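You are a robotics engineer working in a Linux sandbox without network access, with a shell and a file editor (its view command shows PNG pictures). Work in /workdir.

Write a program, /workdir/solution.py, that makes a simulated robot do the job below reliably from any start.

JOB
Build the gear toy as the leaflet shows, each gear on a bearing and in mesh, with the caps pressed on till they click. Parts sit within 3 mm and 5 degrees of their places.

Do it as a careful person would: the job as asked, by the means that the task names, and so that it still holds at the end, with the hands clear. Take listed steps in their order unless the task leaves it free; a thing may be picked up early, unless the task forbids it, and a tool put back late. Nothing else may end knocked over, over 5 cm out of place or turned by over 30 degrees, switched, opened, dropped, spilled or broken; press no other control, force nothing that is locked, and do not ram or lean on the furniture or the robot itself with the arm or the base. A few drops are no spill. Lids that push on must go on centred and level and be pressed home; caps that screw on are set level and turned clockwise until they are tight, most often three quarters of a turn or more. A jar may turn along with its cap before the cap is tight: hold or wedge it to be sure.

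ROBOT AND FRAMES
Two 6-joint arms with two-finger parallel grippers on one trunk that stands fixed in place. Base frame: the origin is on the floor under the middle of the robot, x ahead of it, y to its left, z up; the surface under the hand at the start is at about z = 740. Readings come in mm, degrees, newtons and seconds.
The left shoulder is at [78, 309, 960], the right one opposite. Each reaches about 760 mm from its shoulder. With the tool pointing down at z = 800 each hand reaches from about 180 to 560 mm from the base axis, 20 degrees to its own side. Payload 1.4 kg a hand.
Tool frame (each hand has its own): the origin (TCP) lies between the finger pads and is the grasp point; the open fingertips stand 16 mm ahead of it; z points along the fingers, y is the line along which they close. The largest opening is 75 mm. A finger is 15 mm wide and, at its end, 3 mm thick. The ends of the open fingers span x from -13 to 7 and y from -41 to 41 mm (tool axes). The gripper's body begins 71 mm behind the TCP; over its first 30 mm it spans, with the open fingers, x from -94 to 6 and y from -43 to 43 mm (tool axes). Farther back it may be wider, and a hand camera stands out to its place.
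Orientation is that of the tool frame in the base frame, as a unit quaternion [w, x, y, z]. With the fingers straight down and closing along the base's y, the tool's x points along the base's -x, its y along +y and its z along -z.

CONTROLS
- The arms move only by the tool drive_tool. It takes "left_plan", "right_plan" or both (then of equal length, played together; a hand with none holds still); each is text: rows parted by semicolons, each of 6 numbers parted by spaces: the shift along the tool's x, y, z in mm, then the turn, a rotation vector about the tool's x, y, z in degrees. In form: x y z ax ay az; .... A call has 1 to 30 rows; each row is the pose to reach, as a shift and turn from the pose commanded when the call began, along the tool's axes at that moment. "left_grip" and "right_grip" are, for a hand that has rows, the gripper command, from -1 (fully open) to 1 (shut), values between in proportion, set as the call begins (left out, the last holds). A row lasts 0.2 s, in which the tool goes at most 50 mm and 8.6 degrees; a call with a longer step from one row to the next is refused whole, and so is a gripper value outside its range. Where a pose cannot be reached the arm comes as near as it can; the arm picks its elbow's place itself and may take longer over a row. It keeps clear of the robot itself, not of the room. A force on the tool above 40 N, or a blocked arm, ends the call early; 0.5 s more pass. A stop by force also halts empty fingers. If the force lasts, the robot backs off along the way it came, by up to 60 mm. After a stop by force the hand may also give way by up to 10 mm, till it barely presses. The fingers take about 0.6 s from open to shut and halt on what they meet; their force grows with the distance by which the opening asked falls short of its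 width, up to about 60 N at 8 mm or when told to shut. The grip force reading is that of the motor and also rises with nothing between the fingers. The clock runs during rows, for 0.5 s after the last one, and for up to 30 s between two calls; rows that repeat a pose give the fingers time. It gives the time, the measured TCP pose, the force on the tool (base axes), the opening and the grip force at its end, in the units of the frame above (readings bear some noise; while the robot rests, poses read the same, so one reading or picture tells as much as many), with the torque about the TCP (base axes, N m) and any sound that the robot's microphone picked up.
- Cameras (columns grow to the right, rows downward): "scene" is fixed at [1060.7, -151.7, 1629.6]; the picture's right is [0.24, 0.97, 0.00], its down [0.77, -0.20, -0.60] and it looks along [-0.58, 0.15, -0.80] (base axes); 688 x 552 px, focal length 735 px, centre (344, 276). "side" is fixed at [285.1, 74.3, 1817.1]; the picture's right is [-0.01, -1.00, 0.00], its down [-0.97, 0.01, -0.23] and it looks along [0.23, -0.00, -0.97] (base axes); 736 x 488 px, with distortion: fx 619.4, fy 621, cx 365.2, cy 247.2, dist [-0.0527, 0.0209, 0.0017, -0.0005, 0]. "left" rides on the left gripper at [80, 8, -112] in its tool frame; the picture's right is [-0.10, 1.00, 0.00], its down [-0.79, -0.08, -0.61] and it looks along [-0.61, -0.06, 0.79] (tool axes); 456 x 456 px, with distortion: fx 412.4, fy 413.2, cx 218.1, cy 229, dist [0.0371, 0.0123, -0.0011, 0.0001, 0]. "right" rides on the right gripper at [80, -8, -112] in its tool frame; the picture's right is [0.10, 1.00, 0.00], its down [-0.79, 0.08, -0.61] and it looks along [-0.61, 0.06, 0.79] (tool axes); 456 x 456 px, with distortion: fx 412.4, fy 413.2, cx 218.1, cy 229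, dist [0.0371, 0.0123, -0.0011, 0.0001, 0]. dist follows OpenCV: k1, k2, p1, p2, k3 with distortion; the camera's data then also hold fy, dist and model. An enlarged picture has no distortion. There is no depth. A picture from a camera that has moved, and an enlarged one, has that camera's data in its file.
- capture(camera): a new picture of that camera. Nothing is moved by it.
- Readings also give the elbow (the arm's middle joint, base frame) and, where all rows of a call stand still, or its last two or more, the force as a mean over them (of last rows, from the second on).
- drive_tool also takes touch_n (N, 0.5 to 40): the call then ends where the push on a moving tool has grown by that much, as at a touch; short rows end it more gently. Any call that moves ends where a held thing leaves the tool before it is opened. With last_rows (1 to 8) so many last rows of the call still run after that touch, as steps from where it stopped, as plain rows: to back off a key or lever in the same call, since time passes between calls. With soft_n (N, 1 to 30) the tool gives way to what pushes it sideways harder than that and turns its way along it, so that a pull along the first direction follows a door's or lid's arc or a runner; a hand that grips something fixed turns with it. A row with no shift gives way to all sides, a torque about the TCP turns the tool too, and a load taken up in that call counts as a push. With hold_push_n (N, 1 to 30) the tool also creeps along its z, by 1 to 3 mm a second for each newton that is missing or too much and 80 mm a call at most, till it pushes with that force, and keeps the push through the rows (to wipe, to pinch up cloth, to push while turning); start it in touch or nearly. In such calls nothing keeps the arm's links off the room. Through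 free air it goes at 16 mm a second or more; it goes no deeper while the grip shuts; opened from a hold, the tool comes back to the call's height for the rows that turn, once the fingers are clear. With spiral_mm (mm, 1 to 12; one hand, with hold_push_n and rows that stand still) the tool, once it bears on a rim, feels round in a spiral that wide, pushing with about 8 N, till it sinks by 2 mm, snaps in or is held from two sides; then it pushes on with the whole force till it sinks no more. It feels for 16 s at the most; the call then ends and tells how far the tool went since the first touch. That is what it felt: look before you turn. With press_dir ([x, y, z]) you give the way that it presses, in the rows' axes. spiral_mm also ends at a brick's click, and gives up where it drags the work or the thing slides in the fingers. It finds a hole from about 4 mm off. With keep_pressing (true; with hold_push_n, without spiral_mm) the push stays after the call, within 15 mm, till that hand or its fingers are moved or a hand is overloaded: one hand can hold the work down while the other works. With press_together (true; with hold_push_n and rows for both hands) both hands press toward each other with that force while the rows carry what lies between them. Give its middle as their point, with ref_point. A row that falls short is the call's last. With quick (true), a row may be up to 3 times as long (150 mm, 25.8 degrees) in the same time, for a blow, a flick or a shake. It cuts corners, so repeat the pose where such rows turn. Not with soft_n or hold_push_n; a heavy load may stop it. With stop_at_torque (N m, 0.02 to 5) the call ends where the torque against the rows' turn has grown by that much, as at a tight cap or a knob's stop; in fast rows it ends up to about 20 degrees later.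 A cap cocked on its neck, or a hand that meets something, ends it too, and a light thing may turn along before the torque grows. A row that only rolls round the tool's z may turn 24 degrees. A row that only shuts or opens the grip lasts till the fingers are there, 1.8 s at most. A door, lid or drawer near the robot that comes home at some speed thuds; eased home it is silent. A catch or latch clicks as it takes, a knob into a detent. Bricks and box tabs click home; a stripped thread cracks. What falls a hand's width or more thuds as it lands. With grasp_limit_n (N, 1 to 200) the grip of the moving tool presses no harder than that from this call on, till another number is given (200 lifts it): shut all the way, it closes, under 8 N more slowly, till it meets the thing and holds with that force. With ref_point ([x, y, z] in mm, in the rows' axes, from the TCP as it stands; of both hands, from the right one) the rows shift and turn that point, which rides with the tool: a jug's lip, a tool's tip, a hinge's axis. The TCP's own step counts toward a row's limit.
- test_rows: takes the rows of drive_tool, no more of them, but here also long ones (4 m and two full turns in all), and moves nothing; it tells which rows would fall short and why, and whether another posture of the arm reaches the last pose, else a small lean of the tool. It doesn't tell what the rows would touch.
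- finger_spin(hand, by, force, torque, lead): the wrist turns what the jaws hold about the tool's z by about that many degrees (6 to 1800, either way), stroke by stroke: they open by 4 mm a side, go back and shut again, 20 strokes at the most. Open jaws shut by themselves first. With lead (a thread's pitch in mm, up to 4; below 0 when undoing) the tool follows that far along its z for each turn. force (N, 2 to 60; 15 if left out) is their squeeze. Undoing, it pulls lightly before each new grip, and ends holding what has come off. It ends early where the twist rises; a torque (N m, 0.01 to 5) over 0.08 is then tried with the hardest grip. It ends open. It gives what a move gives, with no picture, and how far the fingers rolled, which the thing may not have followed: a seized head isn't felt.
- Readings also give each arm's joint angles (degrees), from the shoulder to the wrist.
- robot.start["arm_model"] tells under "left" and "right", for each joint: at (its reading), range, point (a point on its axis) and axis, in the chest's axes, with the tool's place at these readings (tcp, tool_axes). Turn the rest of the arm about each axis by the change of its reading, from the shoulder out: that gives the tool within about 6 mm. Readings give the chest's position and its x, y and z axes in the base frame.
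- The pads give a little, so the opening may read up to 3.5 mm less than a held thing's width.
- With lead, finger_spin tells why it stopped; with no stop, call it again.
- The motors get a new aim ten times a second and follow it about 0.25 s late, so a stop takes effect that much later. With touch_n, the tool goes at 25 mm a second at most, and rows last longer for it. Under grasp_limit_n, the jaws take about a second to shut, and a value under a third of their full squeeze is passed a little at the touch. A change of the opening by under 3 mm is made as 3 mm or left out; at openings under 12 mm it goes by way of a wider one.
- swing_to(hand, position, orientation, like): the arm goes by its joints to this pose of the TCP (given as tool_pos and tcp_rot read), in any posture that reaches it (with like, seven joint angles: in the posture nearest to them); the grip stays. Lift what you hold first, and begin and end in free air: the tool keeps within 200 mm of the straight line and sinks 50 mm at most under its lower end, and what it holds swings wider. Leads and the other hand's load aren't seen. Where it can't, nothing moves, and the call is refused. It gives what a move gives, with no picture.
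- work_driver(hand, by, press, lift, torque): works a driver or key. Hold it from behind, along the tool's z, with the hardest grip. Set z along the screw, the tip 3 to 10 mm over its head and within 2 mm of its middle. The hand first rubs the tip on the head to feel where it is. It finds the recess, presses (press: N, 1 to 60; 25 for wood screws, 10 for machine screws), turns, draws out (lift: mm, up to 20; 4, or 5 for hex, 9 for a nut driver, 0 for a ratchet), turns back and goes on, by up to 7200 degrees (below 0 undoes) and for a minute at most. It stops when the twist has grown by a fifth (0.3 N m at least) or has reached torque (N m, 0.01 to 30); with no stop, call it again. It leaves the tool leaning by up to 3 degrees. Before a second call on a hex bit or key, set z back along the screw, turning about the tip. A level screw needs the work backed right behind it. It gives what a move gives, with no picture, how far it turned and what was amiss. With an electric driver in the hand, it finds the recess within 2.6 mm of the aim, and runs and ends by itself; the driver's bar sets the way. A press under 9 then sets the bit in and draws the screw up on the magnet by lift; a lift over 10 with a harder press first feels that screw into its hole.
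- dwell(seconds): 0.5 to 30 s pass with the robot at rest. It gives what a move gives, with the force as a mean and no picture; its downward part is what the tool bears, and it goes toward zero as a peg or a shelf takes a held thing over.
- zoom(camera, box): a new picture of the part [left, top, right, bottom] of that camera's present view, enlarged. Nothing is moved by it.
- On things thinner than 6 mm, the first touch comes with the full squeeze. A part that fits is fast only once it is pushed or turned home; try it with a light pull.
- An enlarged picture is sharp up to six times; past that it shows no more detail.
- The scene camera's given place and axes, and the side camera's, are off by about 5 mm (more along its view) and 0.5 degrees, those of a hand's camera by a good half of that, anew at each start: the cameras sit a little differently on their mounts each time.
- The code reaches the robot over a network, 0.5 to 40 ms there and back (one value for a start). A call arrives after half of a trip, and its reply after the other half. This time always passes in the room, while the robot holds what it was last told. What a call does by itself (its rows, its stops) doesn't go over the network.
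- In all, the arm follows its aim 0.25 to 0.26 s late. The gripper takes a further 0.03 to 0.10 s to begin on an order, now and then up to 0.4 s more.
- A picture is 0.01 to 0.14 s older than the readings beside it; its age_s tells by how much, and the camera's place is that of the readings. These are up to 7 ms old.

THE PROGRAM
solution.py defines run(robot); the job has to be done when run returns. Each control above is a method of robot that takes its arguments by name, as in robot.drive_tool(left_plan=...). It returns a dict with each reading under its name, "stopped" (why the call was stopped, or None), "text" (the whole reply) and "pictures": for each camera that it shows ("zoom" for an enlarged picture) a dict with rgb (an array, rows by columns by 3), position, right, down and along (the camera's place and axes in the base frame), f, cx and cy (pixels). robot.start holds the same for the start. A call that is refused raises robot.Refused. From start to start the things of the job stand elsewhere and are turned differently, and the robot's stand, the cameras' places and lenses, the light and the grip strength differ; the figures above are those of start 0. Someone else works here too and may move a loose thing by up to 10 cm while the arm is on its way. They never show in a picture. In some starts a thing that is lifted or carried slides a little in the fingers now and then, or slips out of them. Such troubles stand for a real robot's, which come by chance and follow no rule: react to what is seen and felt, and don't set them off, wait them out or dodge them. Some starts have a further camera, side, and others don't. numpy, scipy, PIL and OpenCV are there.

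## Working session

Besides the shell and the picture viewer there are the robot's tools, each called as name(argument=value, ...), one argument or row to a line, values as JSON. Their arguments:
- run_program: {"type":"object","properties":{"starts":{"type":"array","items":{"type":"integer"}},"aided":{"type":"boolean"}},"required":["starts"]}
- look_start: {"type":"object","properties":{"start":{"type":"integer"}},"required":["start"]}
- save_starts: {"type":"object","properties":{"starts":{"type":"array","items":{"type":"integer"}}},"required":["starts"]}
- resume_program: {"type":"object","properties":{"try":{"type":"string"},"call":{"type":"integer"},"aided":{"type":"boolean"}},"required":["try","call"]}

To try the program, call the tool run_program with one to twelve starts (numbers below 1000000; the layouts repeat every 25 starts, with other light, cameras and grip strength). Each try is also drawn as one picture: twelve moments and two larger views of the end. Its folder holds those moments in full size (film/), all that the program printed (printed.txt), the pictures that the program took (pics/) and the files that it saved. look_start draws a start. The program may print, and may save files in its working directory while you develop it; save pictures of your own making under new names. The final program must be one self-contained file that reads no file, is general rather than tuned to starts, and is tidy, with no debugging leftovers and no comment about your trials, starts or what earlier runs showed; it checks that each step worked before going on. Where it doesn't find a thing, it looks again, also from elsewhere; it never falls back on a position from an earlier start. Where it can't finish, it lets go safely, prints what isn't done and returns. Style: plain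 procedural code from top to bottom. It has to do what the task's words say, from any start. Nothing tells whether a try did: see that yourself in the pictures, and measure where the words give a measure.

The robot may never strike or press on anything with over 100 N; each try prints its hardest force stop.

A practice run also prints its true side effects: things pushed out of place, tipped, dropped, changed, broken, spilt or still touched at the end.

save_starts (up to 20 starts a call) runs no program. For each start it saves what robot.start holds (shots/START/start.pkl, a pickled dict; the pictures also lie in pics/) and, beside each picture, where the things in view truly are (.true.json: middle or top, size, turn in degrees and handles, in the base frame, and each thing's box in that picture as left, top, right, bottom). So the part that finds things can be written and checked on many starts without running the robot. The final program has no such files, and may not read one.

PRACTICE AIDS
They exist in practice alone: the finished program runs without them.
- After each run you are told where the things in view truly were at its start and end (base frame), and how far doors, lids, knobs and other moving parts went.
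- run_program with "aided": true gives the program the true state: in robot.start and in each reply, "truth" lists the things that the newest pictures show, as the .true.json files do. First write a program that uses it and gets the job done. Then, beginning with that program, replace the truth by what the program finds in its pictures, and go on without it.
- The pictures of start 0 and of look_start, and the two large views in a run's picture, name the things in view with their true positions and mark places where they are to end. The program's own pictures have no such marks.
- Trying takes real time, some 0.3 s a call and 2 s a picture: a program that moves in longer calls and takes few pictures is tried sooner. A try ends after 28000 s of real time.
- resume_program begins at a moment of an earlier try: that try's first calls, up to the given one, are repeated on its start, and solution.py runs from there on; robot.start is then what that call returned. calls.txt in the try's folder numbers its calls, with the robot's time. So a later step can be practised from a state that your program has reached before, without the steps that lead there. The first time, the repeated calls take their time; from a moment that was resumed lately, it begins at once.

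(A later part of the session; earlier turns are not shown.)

```bash
cd /workdir && cat src/d_vision.py src/e_motion.py
```

```text
# ---------------------------------------------------------------- fitting shapes to the edges in pictures

def project(view, P):
    X = (np.asarray(P, float) - view["T"][:3, 3]) @ view["T"][:3, :3]
    return X[..., :2] / np.maximum(X[..., 2:], 1.0) * view["f"] + view["centre"]


def ray(view, uv):
    d = (np.asarray(uv, float) - view["centre"]) / view["f"]
    return unit(np.concatenate([d, np.ones(d.shape[:-1] + (1,))], -1) @ view["T"][:3, :3].T)


def on_level(view, P, z):
    """The point at height z that lies on the line of sight through P."""
    eye = view["T"][:3, 3]
    return eye + (P - eye) * (z - eye[2]) / (P[2] - eye[2])


def lookup(image, uv):
    return cv2.remap(image, uv.astype(np.float32), None, cv2.INTER_LINEAR, borderMode=cv2.BORDER_CONSTANT)


def edge_field(view, blur):
    """Edges as vectors at twice their angle, in units of the picture's grain."""
    if blur not in view["fields"]:
        lab = cv2.GaussianBlur(cv2.cvtColor(view["rgb"].astype(np.float32) / 255, cv2.COLOR_RGB2Lab), (0, 0), blur)
        gx, gy = cv2.Sobel(lab, cv2.CV_32F, 1, 0, scale=1 / 8), cv2.Sobel(lab, cv2.CV_32F, 0, 1, scale=1 / 8)
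        c, s = (cv2.transform(a, np.float32([[1, 0.6, 0.6]])) for a in (gx * gx - gy * gy, 2 * gx * gy))
        size = np.sqrt(np.hypot(c, s)) + 1e-6
        grain = max(2 * float(np.percentile(size[::3, ::3], 30)), 0.5 / blur)
        view["fields"][blur] = np.dstack([c, s]) / (size * grain)[..., None]
    return view["fields"][blur]


def doubled(normal):
    return np.c_[normal[:, 0] ** 2 - normal[:, 1] ** 2, 2 * normal[:, 0] * normal[:, 1]]


def strength(view, blur, uv, normal, steps):
    """The strength of edges that run across the normals, at the given steps along them."""
    v = lookup(edge_field(view, blur), uv[:, None] + steps[None, :, None] * normal[:, None])
    return np.maximum((v * doubled(normal)[:, None]).sum(2), 0) ** 2 / (np.hypot(v[..., 0], v[..., 1]) + 1e-6)


def squash(g):
    return g * g / (g * g + 4.0)


def edge_points(shape, eye, spacing):
    """Points on a shape's edges, with their directions and weights."""
    found, lines = [], list(shape.get("lines", ()))
    for x, y, r, z, weight in shape.get("rings", ()):
        n = int(np.clip(2 * np.pi * r / spacing, 10, 100))
        a = (np.arange(n) + 0.5) * 2 * np.pi / n
        found.append(np.stack(np.broadcast_arrays(x + r * np.cos(a), y + r * np.sin(a), z, -np.sin(a), np.cos(a), 0, weight), 1))
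    for x, y, r, z0, z1, weight in shape.get("tubes", ()):
        distance = np.hypot(eye[0] - x, eye[1] - y)
        if distance > 1.5 * r:
            for a in np.arctan2(eye[1] - y, eye[0] - x) + np.array([-1, 1]) * np.arccos(r / distance):
                lines.append((*((x + r * np.cos(a), y + r * np.sin(a), z) for z in (z0, z1)), weight))
    if lines:
        p, q, weight = (np.array(column, float) for column in zip(*lines))
        length = norm(q - p, axis=1)
        n = np.clip(length / spacing, 1, 60).astype(int)
        i = np.repeat(np.arange(len(n)), n)
        t = (np.arange(n.sum()) - (np.cumsum(n) - n)[i] + 0.5) / n[i]
        found.append(np.c_[p[i] + t[:, None] * (q - p)[i], unit(q - p)[i], (weight * np.minimum(1, length / spacing))[i]])
    return np.concatenate(found)


def hidden(shape, T, grow, P, eye):
    """Which of the points P the shape, placed at T and grown by a margin, hides from the eye."""
    P, eye = apply(inv(T), P), apply(inv(T), eye)
    D = np.where(np.abs(eye - P) < 1e-6, 1e-6, eye - P)
    blocked = np.zeros(len(P), bool)
    if "solids" in shape:
        x, y, r, z0, z1 = np.array(shape["solids"], float).T[:, :, None]
        u, v = P[:, 0] - x, P[:, 1] - y
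        a, b = D[:, 0] ** 2 + D[:, 1] ** 2, u * D[:, 0] + v * D[:, 1]
        root = np.sqrt(np.maximum(b * b - a * (u * u + v * v - (r + grow) ** 2), 0))
        t0, t1 = (z0 - grow - P[:, 2]) / D[:, 2], (z1 + grow - P[:, 2]) / D[:, 2]
        enter, leave = np.maximum((-b - root) / a, np.minimum(t0, t1)), np.minimum((-b + root) / a, np.maximum(t0, t1))
        blocked |= (np.maximum(enter, 0) < np.minimum(leave, 1)).any(0)
    for planes in shape.get("hulls", ()):
        slope = planes[:, :3] @ D.T + 1e-9
        t = (grow - planes[:, :3] @ P.T - planes[:, 3:]) / slope
        blocked |= np.where(slope < 0, t, 0).max(0) < np.where(slope > 0, t, 1).min(0).clip(None, 1)
    return blocked


def in_sight(view, P, others=()):
    eye, uv = view["T"][:3, 3], project(view, P)
    seen = ((P - eye) @ view["T"][:3, 2] > 20) & (uv > 3).all(1) & (uv < np.array(view["rgb"].shape[1::-1]) - 4).all(1)
    for other in (*view["blockers"], *others):
        seen[seen] = ~hidden(*other, P[seen], eye)
    return seen


def visible_edges(view, shape, T, others=()):
    eye = view["T"][:3, 3]
    edges = edge_points(shape, apply(inv(T), eye), 5.0 * max(norm(T[:3, 3] - eye), 60) / view["f"])
    P = apply(T, edges[:, :3])
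    across = np.abs((edges[:, 3:6] @ T[:3, :3].T * unit(P - eye)).sum(1)) < 0.99
    return edges[across & in_sight(view, P, [(shape, T, -0.12), *others])]


def edges_in_picture(view, T, edges):
    P = apply(T, edges[:, :3])
    uv = project(view, P)
    along = unit(project(view, P + 0.1 * edges[:, 3:6] @ T[:3, :3].T) - uv)
    return P, uv, np.c_[-along[:, 1], along[:, 0]]


def edge_score(view, T, edges):
    """The share of the edges that the picture bears out, 0 to 1."""
    if len(edges) < 8:
        return 0.0
    blur = view["blur"]
    g = strength(view, blur, *edges_in_picture(view, T, edges)[1:], blur * np.array([-0.8, 0, 0.8, -3.5, 3.5]))
    on, off = g[:, :3].max(1), g[:, 3:].mean(1)
    return float(np.average(squash(on) * np.clip(1.5 * (1 - off / (on + 1e-6)), 0, 1), weights=edges[:, 6]))


def best_shifts(view, shape, T, reach, others=(), count=2):
    """(score, pose) of the best matches when the shape is slid across the picture by up to reach mm."""
    edges, eye = visible_edges(view, shape, T, others), view["T"][:3, 3]
    if len(edges) < 12:
        return []
    if "coarse" not in view:
        field = cv2.resize(edge_field(view, 2.4), None, fx=0.5, fy=0.5, interpolation=cv2.INTER_AREA)
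        size = norm(field, axis=2, keepdims=True) + 1e-6
        view["coarse"] = field / size * squash(size)
    pad = int(np.clip(reach * view["f"] / norm(T[:3, 3] - eye) / 2, 2, 90))
    _, uv, normal = edges_in_picture(view, T, edges)
    ij = (uv / 2 + 0.25).astype(int)
    low, high = ij.min(0), ij.max(0) + 1
    template = np.zeros((high[1] - low[1], high[0] - low[0], 2), np.float32)
    np.add.at(template, (ij[:, 1] - low[1], ij[:, 0] - low[0]), doubled(normal) * edges[:, 6:] / edges[:, 6].sum())
    field = cv2.copyMakeBorder(view["coarse"], pad, pad, pad, pad, cv2.BORDER_CONSTANT)
    scores = cv2.matchTemplate(np.ascontiguousarray(field[low[1]:high[1] + 2 * pad, low[0]:high[0] + 2 * pad]), template, cv2.TM_CCORR)
    rows, cols = np.nonzero(scores == cv2.dilate(scores, np.ones((5, 5), np.uint8)))
    middle, found = project(view, T[:3, 3]), []
    for k in np.argsort(-scores[rows, cols])[:count]:
        R = turn_between(ray(view, middle), ray(view, middle + 2 * (np.array([cols[k], rows[k]]) - pad)))
        found.append((float(scores[rows[k], cols[k]]), pose(eye + R @ (T[:3, 3] - eye), T[:3, :3])))
    return found


def match_edges(view, T, edges, width):
    """For each edge point: the distance in pixels to the nearest edge seen, its weight, and its slope by the pose."""
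    P, uv, normal = edges_in_picture(view, T, edges)
    steps = np.arange(-np.ceil(width) - 1, np.ceil(width) + 1.5)
    g = strength(view, view["blur"] if width < 5 else 1.6, uv, normal, steps)
    before, here, after = g[:, :-2], g[:, 1:-1], g[:, 2:]
    merit = ((here >= before) & (here > after)) * np.sqrt(here) * squash(here) * np.exp(-2 * (steps[1:-1] / width) ** 2)
    best = np.arange(len(g)), merit.argmax(1)
    before, here, after, found = before[best], here[best], after[best], merit[best] > 0
    miss = steps[1:-1][best[1]] + 0.5 * (before - after) / np.minimum(before - 2 * here + after, -1e-6)
    X = (P - view["T"][:3, 3]) @ view["T"][:3, :3]
    slope = np.c_[normal, -(normal * X[:, :2]).sum(1) / X[:, 2]] * (view["f"] / X[:, 2:]) @ view["T"][:3, :3].T
    return miss * found, edges[:, 6] * squash(here) * found, np.c_[slope, np.radians(np.cross(P - T[:3, 3], slope))]


def refine(views, shape, T, prior, sigma, others=(), widths=(10, 7, 5, 3, 2.5, 2)):
    """Pulls the pose T onto the edges, held to the pose prior within sigma. Returns pose, score and information."""
    info = held = np.diag(1 / np.square(sigma, dtype=float))
    for width in widths:
        edges = [visible_edges(view, shape, T, others) for view in views]
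        matches = [match_edges(view, T, e, width) for view, e in zip(views, edges) if len(e) >= 8]
        if not matches:
            return T, 0.0, held
        miss, weight, slope = (np.concatenate(column) for column in zip(*matches))
        step = np.zeros(6)
        for scale in (width / 2, width / 3, width / 4, width / 4):
            robust = weight / (1 + ((miss - slope @ step) / scale) ** 2) ** 2 / max(width / 2, 1) ** 2
            info = slope.T @ (slope * robust[:, None]) + held
            step = np.linalg.solve(info, slope.T @ (robust * miss) + held @ offset(prior, T))
        T = nudged(T, step)
    return T, float(np.average([edge_score(v, T, e) for v, e in zip(views, edges)], weights=[len(e) + 1e-6 for e in edges])), info


def search(view, shape, guesses, reach, sigma, others=(), tries=3, widths=(10, 7, 5, 3, 2.5, 2)):
    """The best fit that starts from any of the guessed poses, each slid by up to reach mm."""
    starts = sorted((s for T in guesses for s in best_shifts(view, shape, T, reach, others, max(1, tries // len(guesses)))), key=lambda s: -s[0])
    fits = [refine([view], shape, T, T, sigma, others, widths) for _, T in starts[:tries]]
    return max(fits, key=lambda fit: fit[1], default=(guesses[0], 0.0, np.eye(6)))


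# ---------------------------------------------------------------- moving the arms and taking pictures

DEAD_BAND = np.array([0.05, 0.22, 0.25, 0.35, 0.3, 0.3])


class Trouble(Exception):
    """A step did not work out."""


def camera_pose(picture):
    axes = np.array([picture["right"], picture["down"], picture["along"]], float).T
    return pose(picture["position"], Rotation.from_matrix(axes).as_matrix())


def listen(arm, reply):
    arm["clicked"] = arm.get("clicked") or "snap" in reply["text"] or "click" in reply["text"]
    return reply


def take_readings(arm, reply):
    hand = arm["hand"]
    arm["read"] = pose(reply[hand + "_tool_pos"], Rotation.from_quat(np.roll(reply[hand + "_tcp_rot"], -1)).as_matrix())
    arm["tool"] = truly(arm, arm["read"])
    arm["width"], arm["force"] = reply[hand + "_grip_width"], np.array(reply[hand + "_force"], float)
    return listen(arm, reply)


def set_up_arm(robot, hand):
    arm = arm_from_model(robot.start, hand)
    picture = robot.start["pictures"][hand]
    arm.update(robot=robot, side=np.sign(arm["foot"][1]), error=np.zeros(9), trim=np.zeros(3), held=None,
               lens=dict(f=picture["f"], centre=np.array([picture["cx"], picture["cy"]]), size=np.array(picture["rgb"].shape[1::-1])))
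    take_readings(arm, robot.start)
    arm["aim"] = arm["read"]
    arm["mount"] = arm["finger_mount"] = arm["given_mount"] = inv(arm["read"]) @ camera_pose(picture)
    return arm


def rest(arm, seconds=0.5):
    return take_readings(arm, arm["robot"].dwell(seconds=seconds))


def swing(arm, T):
    """A free move by the joints."""
    aim = as_read(arm, T)
    try:
        reply = arm["robot"].swing_to(hand=arm["hand"], position=aim[:3, 3].tolist(),
                                      orientation=np.roll(Rotation.from_matrix(aim[:3, :3]).as_quat(), 1).tolist())
    except arm["robot"].Refused as refusal:
        raise Trouble("the %s arm cannot swing there (%s)" % (arm["hand"], refusal))
    take_readings(arm, reply)
    arm["aim"] = arm["read"] if reply["stopped"] else aim
    if reply["stopped"]:
        raise Trouble("the %s arm was stopped: %s" % (arm["hand"], reply["stopped"]))
    rest(arm, 1.5)


def drive(arm, aims, speed, **options):
    """Sends the arm's aim along straight lines through the given poses (as read), at speed mm/s.

    It goes slower where the elbow is nearly straight, since quick bending there throws the readings off."""
    rows, last = [], arm["aim"]
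    for aim in aims:
        steps = offset(aim, last) * np.linspace(0, 1, 401)[:, None]
        q = bent(arm, inverse(arm, pose(last[:3, 3] + steps[:, :3], turn(steps[:, 3:]) @ last[:3, :3]))[0], 11)
        pace = max(norm(steps[1, :3]) / (0.2 * speed), norm(steps[1, 3:]) / np.clip(0.1 * speed, 2, 7), 1e-6)
        clock = np.cumsum(np.maximum(np.abs(np.diff(550 / q[:, 2])), pace))
        rows += list(q[1:][np.searchsorted(clock, np.linspace(0, clock[-1], int(np.ceil(clock[-1])) + 1)[1:])])
        last = aim
    rows = forward(arm, np.array(rows))
    for first in range(0, len(rows), 30):
        moves = inv(arm["aim"]) @ rows[first:first + 30]
        plan = ";".join(" ".join("%.3f" % v for v in row) for row in offset(moves, np.eye(4)))
        try:
            reply = take_readings(arm, arm["robot"].drive_tool(**{arm["hand"] + "_plan": plan}, **options))
        except arm["robot"].Refused as refusal:
            raise Trouble("the %s arm refuses the move (%s)" % (arm["hand"], refusal))
        if reply["stopped"] or "out of reach" in reply["text"]:
            arm["aim"] = arm["read"]
            break
        arm["aim"] = arm["aim"] @ moves[-1]
    return reply


def aim_for(arm, T):
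    """The aim with which the tool comes to rest at the true pose T, allowing for the joints' friction and sag."""
    q, now = inverse(arm, as_read(arm, T))[0], inverse(arm, arm["read"])[0]
    return shifted(forward(arm, q + DEAD_BAND * np.clip((q - now) / 0.25, -1, 1)), arm["trim"])


def move(arm, path, speed=120.0, within=12.0, **options):
    """Moves the tool through true poses in free air, and on toward the last till it is within so many mm."""
    *path, T = np.array(path, float).reshape(-1, 4, 4)
    for _ in range(4):
        reply = drive(arm, [shifted(as_read(arm, step), arm["trim"]) for step in path] + [aim_for(arm, T)], speed, **options)
        path, miss = [], (T - arm["tool"])[:3, 3]
        if reply["stopped"] or norm(miss) > 25:
            break
        if norm(miss * (1, 1, 0.6)) < within:
            return
        arm["trim"] = np.clip(arm["trim"] + miss * (0.7 if norm(miss) > 3 else 0.25), -15, 15)
    if reply["stopped"] or norm(miss) > max(within, 5):
        arm["trim"] = np.zeros(3)
        raise Trouble("the %s arm did not get where it was sent (%s)" % (arm["hand"], reply["stopped"] or "%.0f mm short" % norm(miss)))


def grip_option(arm, width):
    return {arm["hand"] + "_grip": float(np.clip(1 - width / 37.5, -1, 1))}


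def set_fingers(arm, width, **options):
    return drive(arm, [arm["aim"]], 50, **grip_option(arm, width), **options)


def place_view(arm, view):
    """Gives a picture its true camera pose, and the hand as something that blocks its sight."""
    view["tool"] = truly(arm, view["read"])
    view["T"], view["blockers"] = view["tool"] @ arm["mount"], [(hand_shape(view["width"]), view["tool"], 0.5)]
    return view


def picture(arm, middle=None, half=0.0):
    """The hand camera's whole view, or the part within half mm of the point middle, enlarged."""
    lens = arm["lens"]
    corners = np.r_[0, 0, lens["size"]]
    if middle is not None:
        camera = dict(lens, T=arm["tool"] @ arm["mount"])
        side = np.clip(half * lens["f"] / norm(middle - camera["T"][:3, 3]), lens["size"][0] / 12, lens["size"].min() / 2)
        uv = np.clip(project(camera, middle), side, lens["size"] - side)
        corners = np.r_[uv - side, uv + side]
    shot = listen(arm, arm["robot"].zoom(camera=arm["hand"], box=[int(v) for v in corners]))["pictures"]["zoom"]
    return place_view(arm, dict(rgb=np.ascontiguousarray(shot["rgb"]), f=float(shot["f"]), centre=np.array([shot["cx"], shot["cy"]]) - 0.5,
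                                read=camera_pose(shot) @ inv(arm["given_mount"]), width=arm["width"], fields={}, blur=0.9))


def parking(cell, arm):
    return pose(arm["foot"] * (1, 1, 0) + (200, arm["side"] * 130, cell["table"] + 250), facing(0, 0))


def take_over(cell, arm):
    """Sends the other arm out of the way."""
    other = cell["arms"]["left" if arm["hand"] == "right" else "right"]
    if norm(offset(other["tool"], parking(cell, other))[:3]) > 40:
        if "mat" in cell:
            travel(cell, other, parking(cell, other))
        else:
            swing(other, parking(cell, other))
```

```bash
cd /workdir && cat src/f_calibrate.py src/g_survey.py
```

```text
# ---------------------------------------------------------------- finding the base and calibrating on it

GRID_ORIGIN, GRID_SIZE = np.array([120.0, -660.0]), (720, 1320)


def top_down(view, z, scale):
    """The picture laid onto the level z (rows along x, columns along y, scale mm a cell), and where it is valid."""
    x, y = (GRID_ORIGIN[k] + np.arange(0, GRID_SIZE[k], scale) for k in (0, 1))
    P = np.stack(np.broadcast_arrays(x[:, None], y[None, :], z), -1)
    coarse = P[::4, ::4]
    valid = in_sight(view, coarse.reshape(-1, 3)).reshape(coarse.shape[:2]).astype(np.uint8)
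    valid = cv2.erode(valid, np.ones((2, 2), np.uint8), anchor=(0, 0)).repeat(4, 0).repeat(4, 1)[:len(x), :len(y)]
    return lookup(view["rgb"], project(view, P)), valid > 0


def guess_base(view, z):
    """Poses at which the dark plate could lie in this picture."""
    image, valid = top_down(view, z + PLATE_TOP, 4)
    grey = image.max(2).astype(np.float32)
    dark = np.where(grey < 0.5 * np.percentile(grey[valid], 70), 1.0, -1.0).astype(np.float32) * valid
    found = []
    for yaw in range(0, 180, 6):
        outline = PLATE @ euler("Z", yaw)[:2, :2].T
        template = np.zeros((81, 81), np.float32)
        for grow, value in ((1.25, -1), (1.0, 1)):
            cv2.fillConvexPoly(template, np.int32(np.round(40 + outline[:, ::-1] * grow / 4)), value)
        fit = cv2.filter2D(dark, -1, template, borderType=cv2.BORDER_CONSTANT) - cv2.filter2D(np.maximum(-dark, 0), -1, np.abs(template), borderType=cv2.BORDER_CONSTANT)
        _, score, _, (col, row) = cv2.minMaxLoc(fit)
        found.append((score, yaw, np.r_[GRID_ORIGIN + 4 * np.array([row, col]), z]))
    return [pose(p, euler("Z", yaw + flip)) for _, yaw, p in sorted(found, key=lambda f: -f[0])[:3] for flip in (0, 180)]


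def fit_base_from_afar(view, guesses, reach, shape=BASE_SHAPE, others=()):
    return search(view, shape, guesses, reach, (25, 25, 25, 5, 5, 5), others, tries=6, widths=(16, 12, 10, 7, 5, 3, 2.5, 2))


def find_base(cell, arm):
    """Looks over the middle of the table, from several places if need be. Returns the view and the fit."""
    for x, y in ((330, 60), (330, -60), (330, 180), (400, 0), (260, 0), (330, 320)):
        swing(arm, pose((x, arm["side"] * y, cell["table"] + 260), facing(0, 5)))
        view = picture(arm)
        fit = fit_base_from_afar(view, guess_base(view, cell["table"] + MAT_THICKNESS), 20)
        if fit[1] > 0.5 and len(visible_edges(view, BASE_SHAPE, fit[0])) > 120:
            return view, fit
    raise Trouble("the toy's base is not to be seen")


def fit_mount(arm, views):
    """Moves the camera on its mount till the fingers appear where the pictures show them."""
    rgb = np.mean([view["rgb"] for view in views], 0).astype(np.uint8)
    view = dict(views[0], rgb=rgb, T=arm["given_mount"], blockers=[], fields={})
    view.pop("coarse", None)
    T, score, _ = search(view, finger_outline(view["width"]), [np.eye(4)], 9, (10, 10, 10, 0.01, 0.01, 0.01))
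    if score > 0.6:
        arm["finger_mount"] = shifted(arm["given_mount"], -T[:3, 3])
    return score > 0.6


def fit_joint_errors(cell, sightings):
    """Finds the offsets of the joints with which all sightings put the base at one level place."""
    arms, start = list(cell["arms"].values()), cell["base"]

    def unpack(x):
        for arm, values in zip(arms, x[4:].reshape(2, 12)):
            arm["error"], arm["mount"] = values[:9], pose(R=turn(values[9:])) @ arm["finger_mount"]
        return pose(start[:3, 3] + x[:3], euler("Z", heading(start[:3, 0]) + x[3]))

    def misses(x):
        base = unpack(x)
        rows = [weight @ offset(truly(arm, read) @ arm["mount"] @ seen, base) for arm, read, seen, weight in sightings]
        return np.r_[np.concatenate(rows), x[4:] / np.tile([1, 1.5, 2, 4, 4, 4, 15, 15, 15, 0.3, 0.3, 0.3], 2), (base[2, 3] - cell["table"] - MAT_THICKNESS) / 6]

    cell["base"] = unpack(least_squares(misses, np.r_[np.zeros(4), arms[0]["error"], np.zeros(3), arms[1]["error"], np.zeros(3)], loss="soft_l1").x)


def calibration_poses(cell, arm, count):
    """Poses that look at the base from safe heights, as unlike each other in the joints as can be."""
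    target = apply(cell["base"], (0, 0, 30))
    toward = heading(target - arm["foot"])
    yaw, pitch, roll, distance = (a.ravel() for a in np.meshgrid(toward + np.arange(-75, 76, 15), np.arange(-10, 46, 5), (-30, 0, 30), (280, 340, 400)))
    R = facing(yaw, pitch, roll)
    poses = pose(target - (R @ (arm["mount"] @ np.r_[0, -0.22, 0.97, 0])[:3]) * distance[:, None] - R @ arm["mount"][:3, 3], R)
    q, margin = inverse(arm, poses)[0], reach_margin(arm, poses)
    lowest = apply(poses, hand_points(75))[..., 2].min(1)
    good = (margin > 16) & (lowest > cell["table"] + 165) & (poses[:, 1, 3] * arm["side"] > -90) & (poses[:, 0, 3] > 260) & (poses[:, 0, 3] < 620)
    q, poses, chosen = q[good], poses[good], [inverse(arm, arm["tool"])[0]]
    for _ in range(count):
        k = norm(q[:, None] - np.array(chosen), axis=2).min(1).argmax()
        chosen.append(q[k])
    tour = [chosen.pop(0)]
    while chosen:
        tour.append(chosen.pop(int(norm(np.array(chosen) - tour[-1], axis=1).argmin())))
    return forward(arm, np.array(tour[1:]))


def calibrate(cell):
    """Learns how each hand's camera sits and how far the joints' readings are off."""
    sightings = []
    for arm in cell["arms"].values():
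        take_over(cell, arm)
        view, fit = find_base(cell, arm)
        cell.setdefault("base", fit[0])
        views, count = [], 0
        for T in [*calibration_poses(cell, arm, 7), None]:
            views.append(view)
            mounted = fit_mount(arm, views)
            if fit[1] > 0.45:
                spread = inv(fit[2]) + np.diag([1.0, 1.0, 1.0, 0.25, 0.25, 0.25]) ** 2
                sightings.append((arm, view["read"], inv(view["T"]) @ fit[0], np.linalg.cholesky(inv(spread)).T))
                fit_joint_errors(cell, sightings)
                count += 1
            if T is not None:
                swing(arm, T)
                view = picture(arm)
                fit = fit_base_from_afar(view, [cell["base"]], 30)
        if count < 4 or not mounted:
            raise Trouble("the %s hand's camera could not be calibrated" % arm["hand"])
    cell["table"] = cell["base"][2, 3] - MAT_THICKNESS


# ---------------------------------------------------------------- finding the mat and the loose parts

MAT_SIZE = np.array([300.0, 740.0])
LIKELY, SURE = 0.4, 0.55
HUES = np.array([357.0, 18.0, 46.0, 138.0, 220.0])


def cells(P, scale):
    """Grid cells (column, row) of points."""
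    return np.int32(np.round((np.asarray(P)[..., :2] - GRID_ORIGIN)[..., ::-1] / scale))


def corners_of(size):
    return np.array([(1, 1), (-1, 1), (-1, -1), (1, -1)]) * size / 2


def find_mat(cell, views):
    """The outline of the grey mat on the warm table."""
    votes = 0
    for view in views:
        image, valid = top_down(view, cell["table"] + MAT_THICKNESS, 2)
        red, blue = image[..., 0] + 1.0, image[..., 2] + 1.0
        warmth = (red - blue) / (red + blue)
        valid &= image.max(2) > 70
        low, high = np.percentile(warmth[valid], (15, 85))
        votes = votes + valid * np.sign(low + 0.4 * (high - low) - warmth) * (high - low > 0.06)
    votes, found = np.clip(votes, -1, 1).astype(np.float32), []
    for yaw in np.arange(-6, 6.1, 0.5):
        template = np.zeros((261, 441), np.float32)
        for grow, value in ((24, -1), (0, 1), (-24, 0.1)):
            outline = corners_of(MAT_SIZE + grow) @ euler("Z", yaw)[:2, :2].T
            cv2.fillConvexPoly(template, np.int32(np.round(16 * ((220, 130) + outline[:, ::-1] / 2))), value, shift=4)
        _, score, _, (col, row) = cv2.minMaxLoc(cv2.filter2D(votes, -1, template, borderType=cv2.BORDER_CONSTANT))
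        found.append((score, yaw, row, col))
    _, yaw, row, col = max(found)
    cell["mat"] = pose(np.r_[GRID_ORIGIN + (2 * row, 2 * col), cell["table"] + MAT_THICKNESS], euler("Z", yaw))


def colour_classes(rgb, least=(0.5, 0.52, 0.52, 0.4, 0.5)):
    """For each pixel the number of the toy colour nearest in hue, or -1 where it is dark or has less than the least saturation."""
    hue, saturation, value = np.moveaxis(cv2.cvtColor(np.float32(rgb) / 255, cv2.COLOR_RGB2HSV), -1, 0)
    miss = np.abs(wrap(hue[..., None] - HUES))
    nearest = miss.argmin(-1)
    return np.where((saturation > np.take(least, nearest)) & (value > 0.15) & (miss.min(-1) < 30), nearest, -1)


def floor_at(cell, P):
    inside = (np.abs(apply(inv(cell["mat"]), P)[..., :2]) < MAT_SIZE / 2).all(-1)
    return cell["table"] + MAT_THICKNESS * inside


def toy_blockers(cell, grow):
    return [(toy_shape(cell["fitted"]), cell["base"], grow)]


def blockers_near(cell, P):
    """The toy and the loose parts that could hide something at P."""
    loose = [(dict(solids=other["bulk"]), other["T"], 0.5) for other in cell["loose"] if other["radius"] + 6 < norm((other["T"][:3, 3] - P)[:2]) < 130]
    return loose + (toy_blockers(cell, 1.0) if norm(cell["base"][:3, 3] - P) < 280 else [])


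def roundness(image, radius):
    """For each cell: the share of a circle round it along which the image has an edge."""
    field = edge_field(dict(rgb=image, fields={}), 0.9)
    size = norm(field, axis=2, keepdims=True) + 1e-6
    field = field / size * squash(size)
    u, v = np.meshgrid(*[np.arange(-14.0, 15.0)] * 2)
    ring, angle = np.exp(-(np.hypot(u, v) - radius) ** 2), 2 * np.arctan2(v, u)
    return sum(cv2.filter2D(field[..., k], -1, np.float32(ring * wave(angle) / ring.sum())) for k, wave in enumerate((np.cos, np.sin)))


def spots(cell, view):
    """Places where something coloured or round shows, each with the kinds of part that it could be."""
    level = cell["table"] + 18
    image, valid = top_down(dict(view, blockers=view["blockers"] + toy_blockers(cell, 2.0)), level, 1)
    nearest = distance_transform_edt(~valid[::3, ::3], return_distances=False, return_indices=True)
    ground = cv2.medianBlur(image[::3, ::3][nearest[0], nearest[1]], 41).repeat(3, 0).repeat(3, 1)
    lab, ground = (cv2.cvtColor(np.float32(a) / 255, cv2.COLOR_RGB2Lab) for a in (cv2.blur(image, (3, 3)), ground))
    classes, found = np.where(valid & (norm(lab - ground, axis=2) > 18), colour_classes(image), -1), []
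    for k, colour in enumerate(COLOURS):
        mask = cv2.morphologyEx(np.uint8(classes == k), cv2.MORPH_CLOSE, np.ones((3, 3), np.uint8))
        _, _, stats, middles = cv2.connectedComponentsWithStats(cv2.morphologyEx(mask, cv2.MORPH_OPEN, np.ones((5, 5), np.uint8)))
        for area, (col, row) in zip(stats[1:, cv2.CC_STAT_AREA], middles[1:]):
            names = [colour + " gear"] * int(area > 1100) + [colour + " spacer"] * int(k > 0 and area < 1700) + ["bearing"] * int(k == 4 and area < 400)
            if names and 70 < area < 6000:
                found.append((area, row, col, names))
    score = np.maximum(roundness(image, 8.5), roundness(image, 10.5)) * valid
    for row, col in zip(*np.nonzero((score > 0.66) & (score == cv2.dilate(score, np.ones((21, 21), np.uint8))))):
        found.append((score[row, col], row, col, ["cap", "bearing"]))
    found = [(np.r_[GRID_ORIGIN + (row, col), level], names) for _, row, col, names in sorted(found, key=lambda f: -f[0])]
    return [(P, names) for P, names in found if apply(inv(cell["mat"]), P)[0] < MAT_SIZE[0] / 2 + 40]


def half_height(kind, axis):
    """How far a part whose axis points this way reaches below its middle."""
    rise = np.abs(axis[..., 2])
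    return kind["height"] / 2 * rise + kind["radius"] * np.sqrt(np.maximum(1 - rise ** 2, 0))


def peg_under(cell, kind, P, axis):
    """The bearings come on pegs, which hold them so many mm above the mat."""
    on_peg = cell["pegs"] is None or any(norm((P - peg)[:2]) < 12 for peg in cell["pegs"])
    return 8.0 * (kind["sort"] == "bearing" and abs(axis[2]) > 0.9 and on_peg)


def resting_height(cell, kind, P, R):
    """The height of the middle of a part that rests at P, turned by R. A tilted gear leans on the mat's edge."""
    tilted = kind["sort"] == "gear" and abs(R[2, 2]) < 0.996
    return (cell["table"] if tilted else floor_at(cell, P)) + half_height(kind, R[:, 2]) + peg_under(cell, kind, P, R[:, 2])


def grounded(cell, view, kind, T):
    """T moved along the line of sight toward where the part would rest. In near or flat views its size tells more than that."""
    P, R, line = T[:3, 3], T[:3, :3], T[:3, 3] - view["T"][:3, 3]
    below = on_level(view, P, cell["table"] + MAT_THICKNESS / 2 + half_height(kind, R[:, 2]))
    trust = (line[2] * norm(line) / 50000) ** 2
    share = trust / (1 + trust)
    return shifted(T, share * (on_level(view, P, resting_height(cell, kind, P + share * (below - P), R)) - P))


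def settled(cell, kind, T):
    return pose((*T[:2, 3], resting_height(cell, kind, T[:3, 3], T[:3, :3])), T[:3, :3])


def likeness(view, kind, T, others):
    """How well the colours where the part would show agree with its kind and its way up, 0 to 1."""
    def sample(radius, z):
        P = apply(T, euler("Z", np.arange(0, 360, 20)) @ (radius, 0, z))
        P = P[in_sight(view, P, others)]
        return lookup(view["rgb"], project(view, P)[None]) if len(P) else np.zeros((1, 1, 3), np.uint8)

    end = np.sign((view["T"][:3, 3] - T[:3, 3]) @ T[:3, 2]) * kind["height"] / 2
    if kind["sort"] == "bearing":
        seal = sample(7.4, end).astype(float)
        return np.mean(seal[..., 2] > 1.25 * seal[..., 0] + 5) * np.mean(colour_classes(sample(10, end)) < 0)
    if kind["sort"] == "cap":
        face, middle = sample(5.8, end).astype(float), sample(1.5, end).astype(float)
        pale = np.mean((face.min(2) > 0.72 * face.max(2)) & (face.max(2) > 0.4 * np.percentile(view["rgb"].max(2), 80)))
        return pale * (1.0 if (middle.mean() < 0.8 * face.mean()) == (end < 0) else 0.7)
    rings = [(21, -5), (23, -9)] if kind["sort"] == "gear" else [(6, end), (6, 0), (6, -end)]
    least = (0.2, 0.3, 0.3, 0.2, 0.3) if kind["sort"] == "gear" else (0.3, 0.5, 0.5, 0.25, 0.4)
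    classes = np.concatenate([colour_classes(sample(*ring), least)[0] for ring in rings])
    return min(np.mean(classes == COLOURS.index(kind["colour"])) / 0.75, 1.0)


def turn_gear(view, kind, T, sigma, others):
    """Of the turns at which a gear's wheel looks the same, the one at which its pinion or handle fits too."""
    turns = T @ pose(R=euler("Z", np.arange(22 if kind["crank"] else 11) * WHEEL_PITCH))
    T = max(turns, key=lambda T: edge_score(view, T, visible_edges(view, kind["shape"], T, others)))
    return refine([view], kind["shape"], T, T, sigma, others, (4, 3, 2.5, 2))


def fit_loose(cell, view, kind, P, others):
    """The best of the ways in which a part of this kind could rest near P: (merit, pose)."""
    ways = [([np.eye(3)], (10, 10, 4, 3, 3, 0.1))]
    if kind["sort"] == "gear":
        tilts = [np.eye(3)]
        if np.ptp(floor_at(cell, P + euler("Z", np.arange(0, 360, 45)) @ (45, 0, 0))):
            tilts += [cell["mat"][:3, :3] @ turn(v) for v in ((13, 0, 0), (-13, 0, 0), (0, 13, 0), (0, -13, 0))]
        ways = [(tilt @ euler("Z", np.arange(4) * WHEEL_PITCH / 4), (10, 10, 5, 6, 6, 6)) for tilt in tilts]
    elif kind["sort"] == "spacer" or (kind["sort"] == "bearing" and not peg_under(cell, kind, P, UP)):
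        ways += [(euler("ZY", np.arange(0, 180, 12), 90), (10, 10, 4, 5, 5, 10))]
    elif kind["sort"] == "cap":
        ways += [([euler("X", 180)], ways[0][1]), (euler("ZY", np.arange(0, 360, 20), 90), (10, 10, 4, 5, 5, 10))]
    fits = []
    for turns, sigma in ways:
        shape = WHEEL_SHAPE if kind["sort"] == "gear" else kind["shape"]
        guesses = [grounded(cell, view, kind, pose(P, R)) for R in turns]
        T = grounded(cell, view, kind, search(view, shape, guesses, 10 + kind["radius"] / 2, sigma, others, 2 + len(turns) // 6)[0])
        T, score, _ = refine([view], shape, T, T, sigma, others, (5, 3, 2.5, 2))
        if kind["sort"] == "gear":
            T, score, _ = turn_gear(view, kind, T, sigma, others)
        shown = len(visible_edges(view, shape, T, others)) / max(len(visible_edges(dict(view, blockers=[]), shape, T)), 1)
        merit, T = score * likeness(view, kind, T, others) * min(1.0, shown / 0.7), grounded(cell, view, kind, T)
        fits.append((merit / (1 + ((T - settled(cell, kind, T))[2, 3] / 11) ** 4), T))
    return max(fits, key=lambda fit: fit[0])


def identify(cell, view, P, names):
    others = blockers_near(cell, P)
    (merit, T), name = max(((fit_loose(cell, view, KINDS[name], P, others), name) for name in names), key=lambda fit: fit[0][0])
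    return dict(KINDS[name], T=settled(cell, KINDS[name], T), merit=merit)


def take_stock(cell, arm):
    """Adds to the list of loose parts those that the hand's camera sees from where it is."""
    view = picture(arm)
    eye = view["T"][:3, 3]
    for P, names in spots(cell, view):
        behind = (eye + 1.2 * (P - eye))[None]
        if any(hidden(dict(solids=part["bulk"]), part["T"], 3.0, behind, eye)[0] for part in cell["loose"] if part["merit"] > SURE):
            continue
        part = identify(cell, picture(arm, P, 50 if "gear" in names[0] else 38), P, names)
        rivals = [other for other in cell["loose"] if norm(other["T"][:3, 3] - part["T"][:3, 3]) < 15 or (part["colour"] and other["name"] == part["name"])]
        used = part["colour"] and any(other["name"] == part["name"] for other in cell["fitted"])
        if not used and part["merit"] > max([LIKELY] + [other["merit"] for other in rivals]):
            cell["loose"] = [other for other in cell["loose"] if not any(other is rival for rival in rivals)] + [part]


def lookouts(cell, x, ys):
    """Arms and poses from which the camera looks over the table, starting at the given places."""
    found = []
    for y in ys:
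        arm = cell["arms"]["left" if y > 0 else "right"]
        poses = pose((x, y, cell["table"] + 250), facing(0, np.arange(5, 40, 5)))
        found += [(arm, T) for T in poses[reach_margin(arm, poses) > 6][:1]]
    return found


def missing(cell):
    counts = [(name, (5 if not kind["colour"] else 1) - sum(part["name"] == name for part in cell["fitted"] + cell["loose"])) for name, kind in KINDS.items()]
    return [name for name, count in counts if count > 0]


def find_ground(cell):
    """Finds the mat in pictures from both hands."""
    views = []
    for arm, T in lookouts(cell, 320, (-100, -400, 100, 400)):
        take_over(cell, arm)
        swing(arm, T)
        views.append(picture(arm))
    find_mat(cell, views)


def survey(cell, near=None):
    """Looks over the table till all parts are known, first round the point near if one is given."""
    places = lookouts(cell, 320, (-420, -250, -80, 80, 250, 420)) + lookouts(cell, 230, (335, 165, -165, -335))
    places += lookouts(cell, 400, (-500, -335, -165, -1, 165, 335, 500))
    if near is not None:
        places.sort(key=lambda place: norm(place[1][:2, 3] + (140, 0) - near[:2]))
    for count, (arm, T) in enumerate(places):
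        if not missing(cell) and (near is not None or count >= 6):
            break
        take_over(cell, arm)
        travel(cell, arm, T, 75.0)
        take_stock(cell, arm)
```

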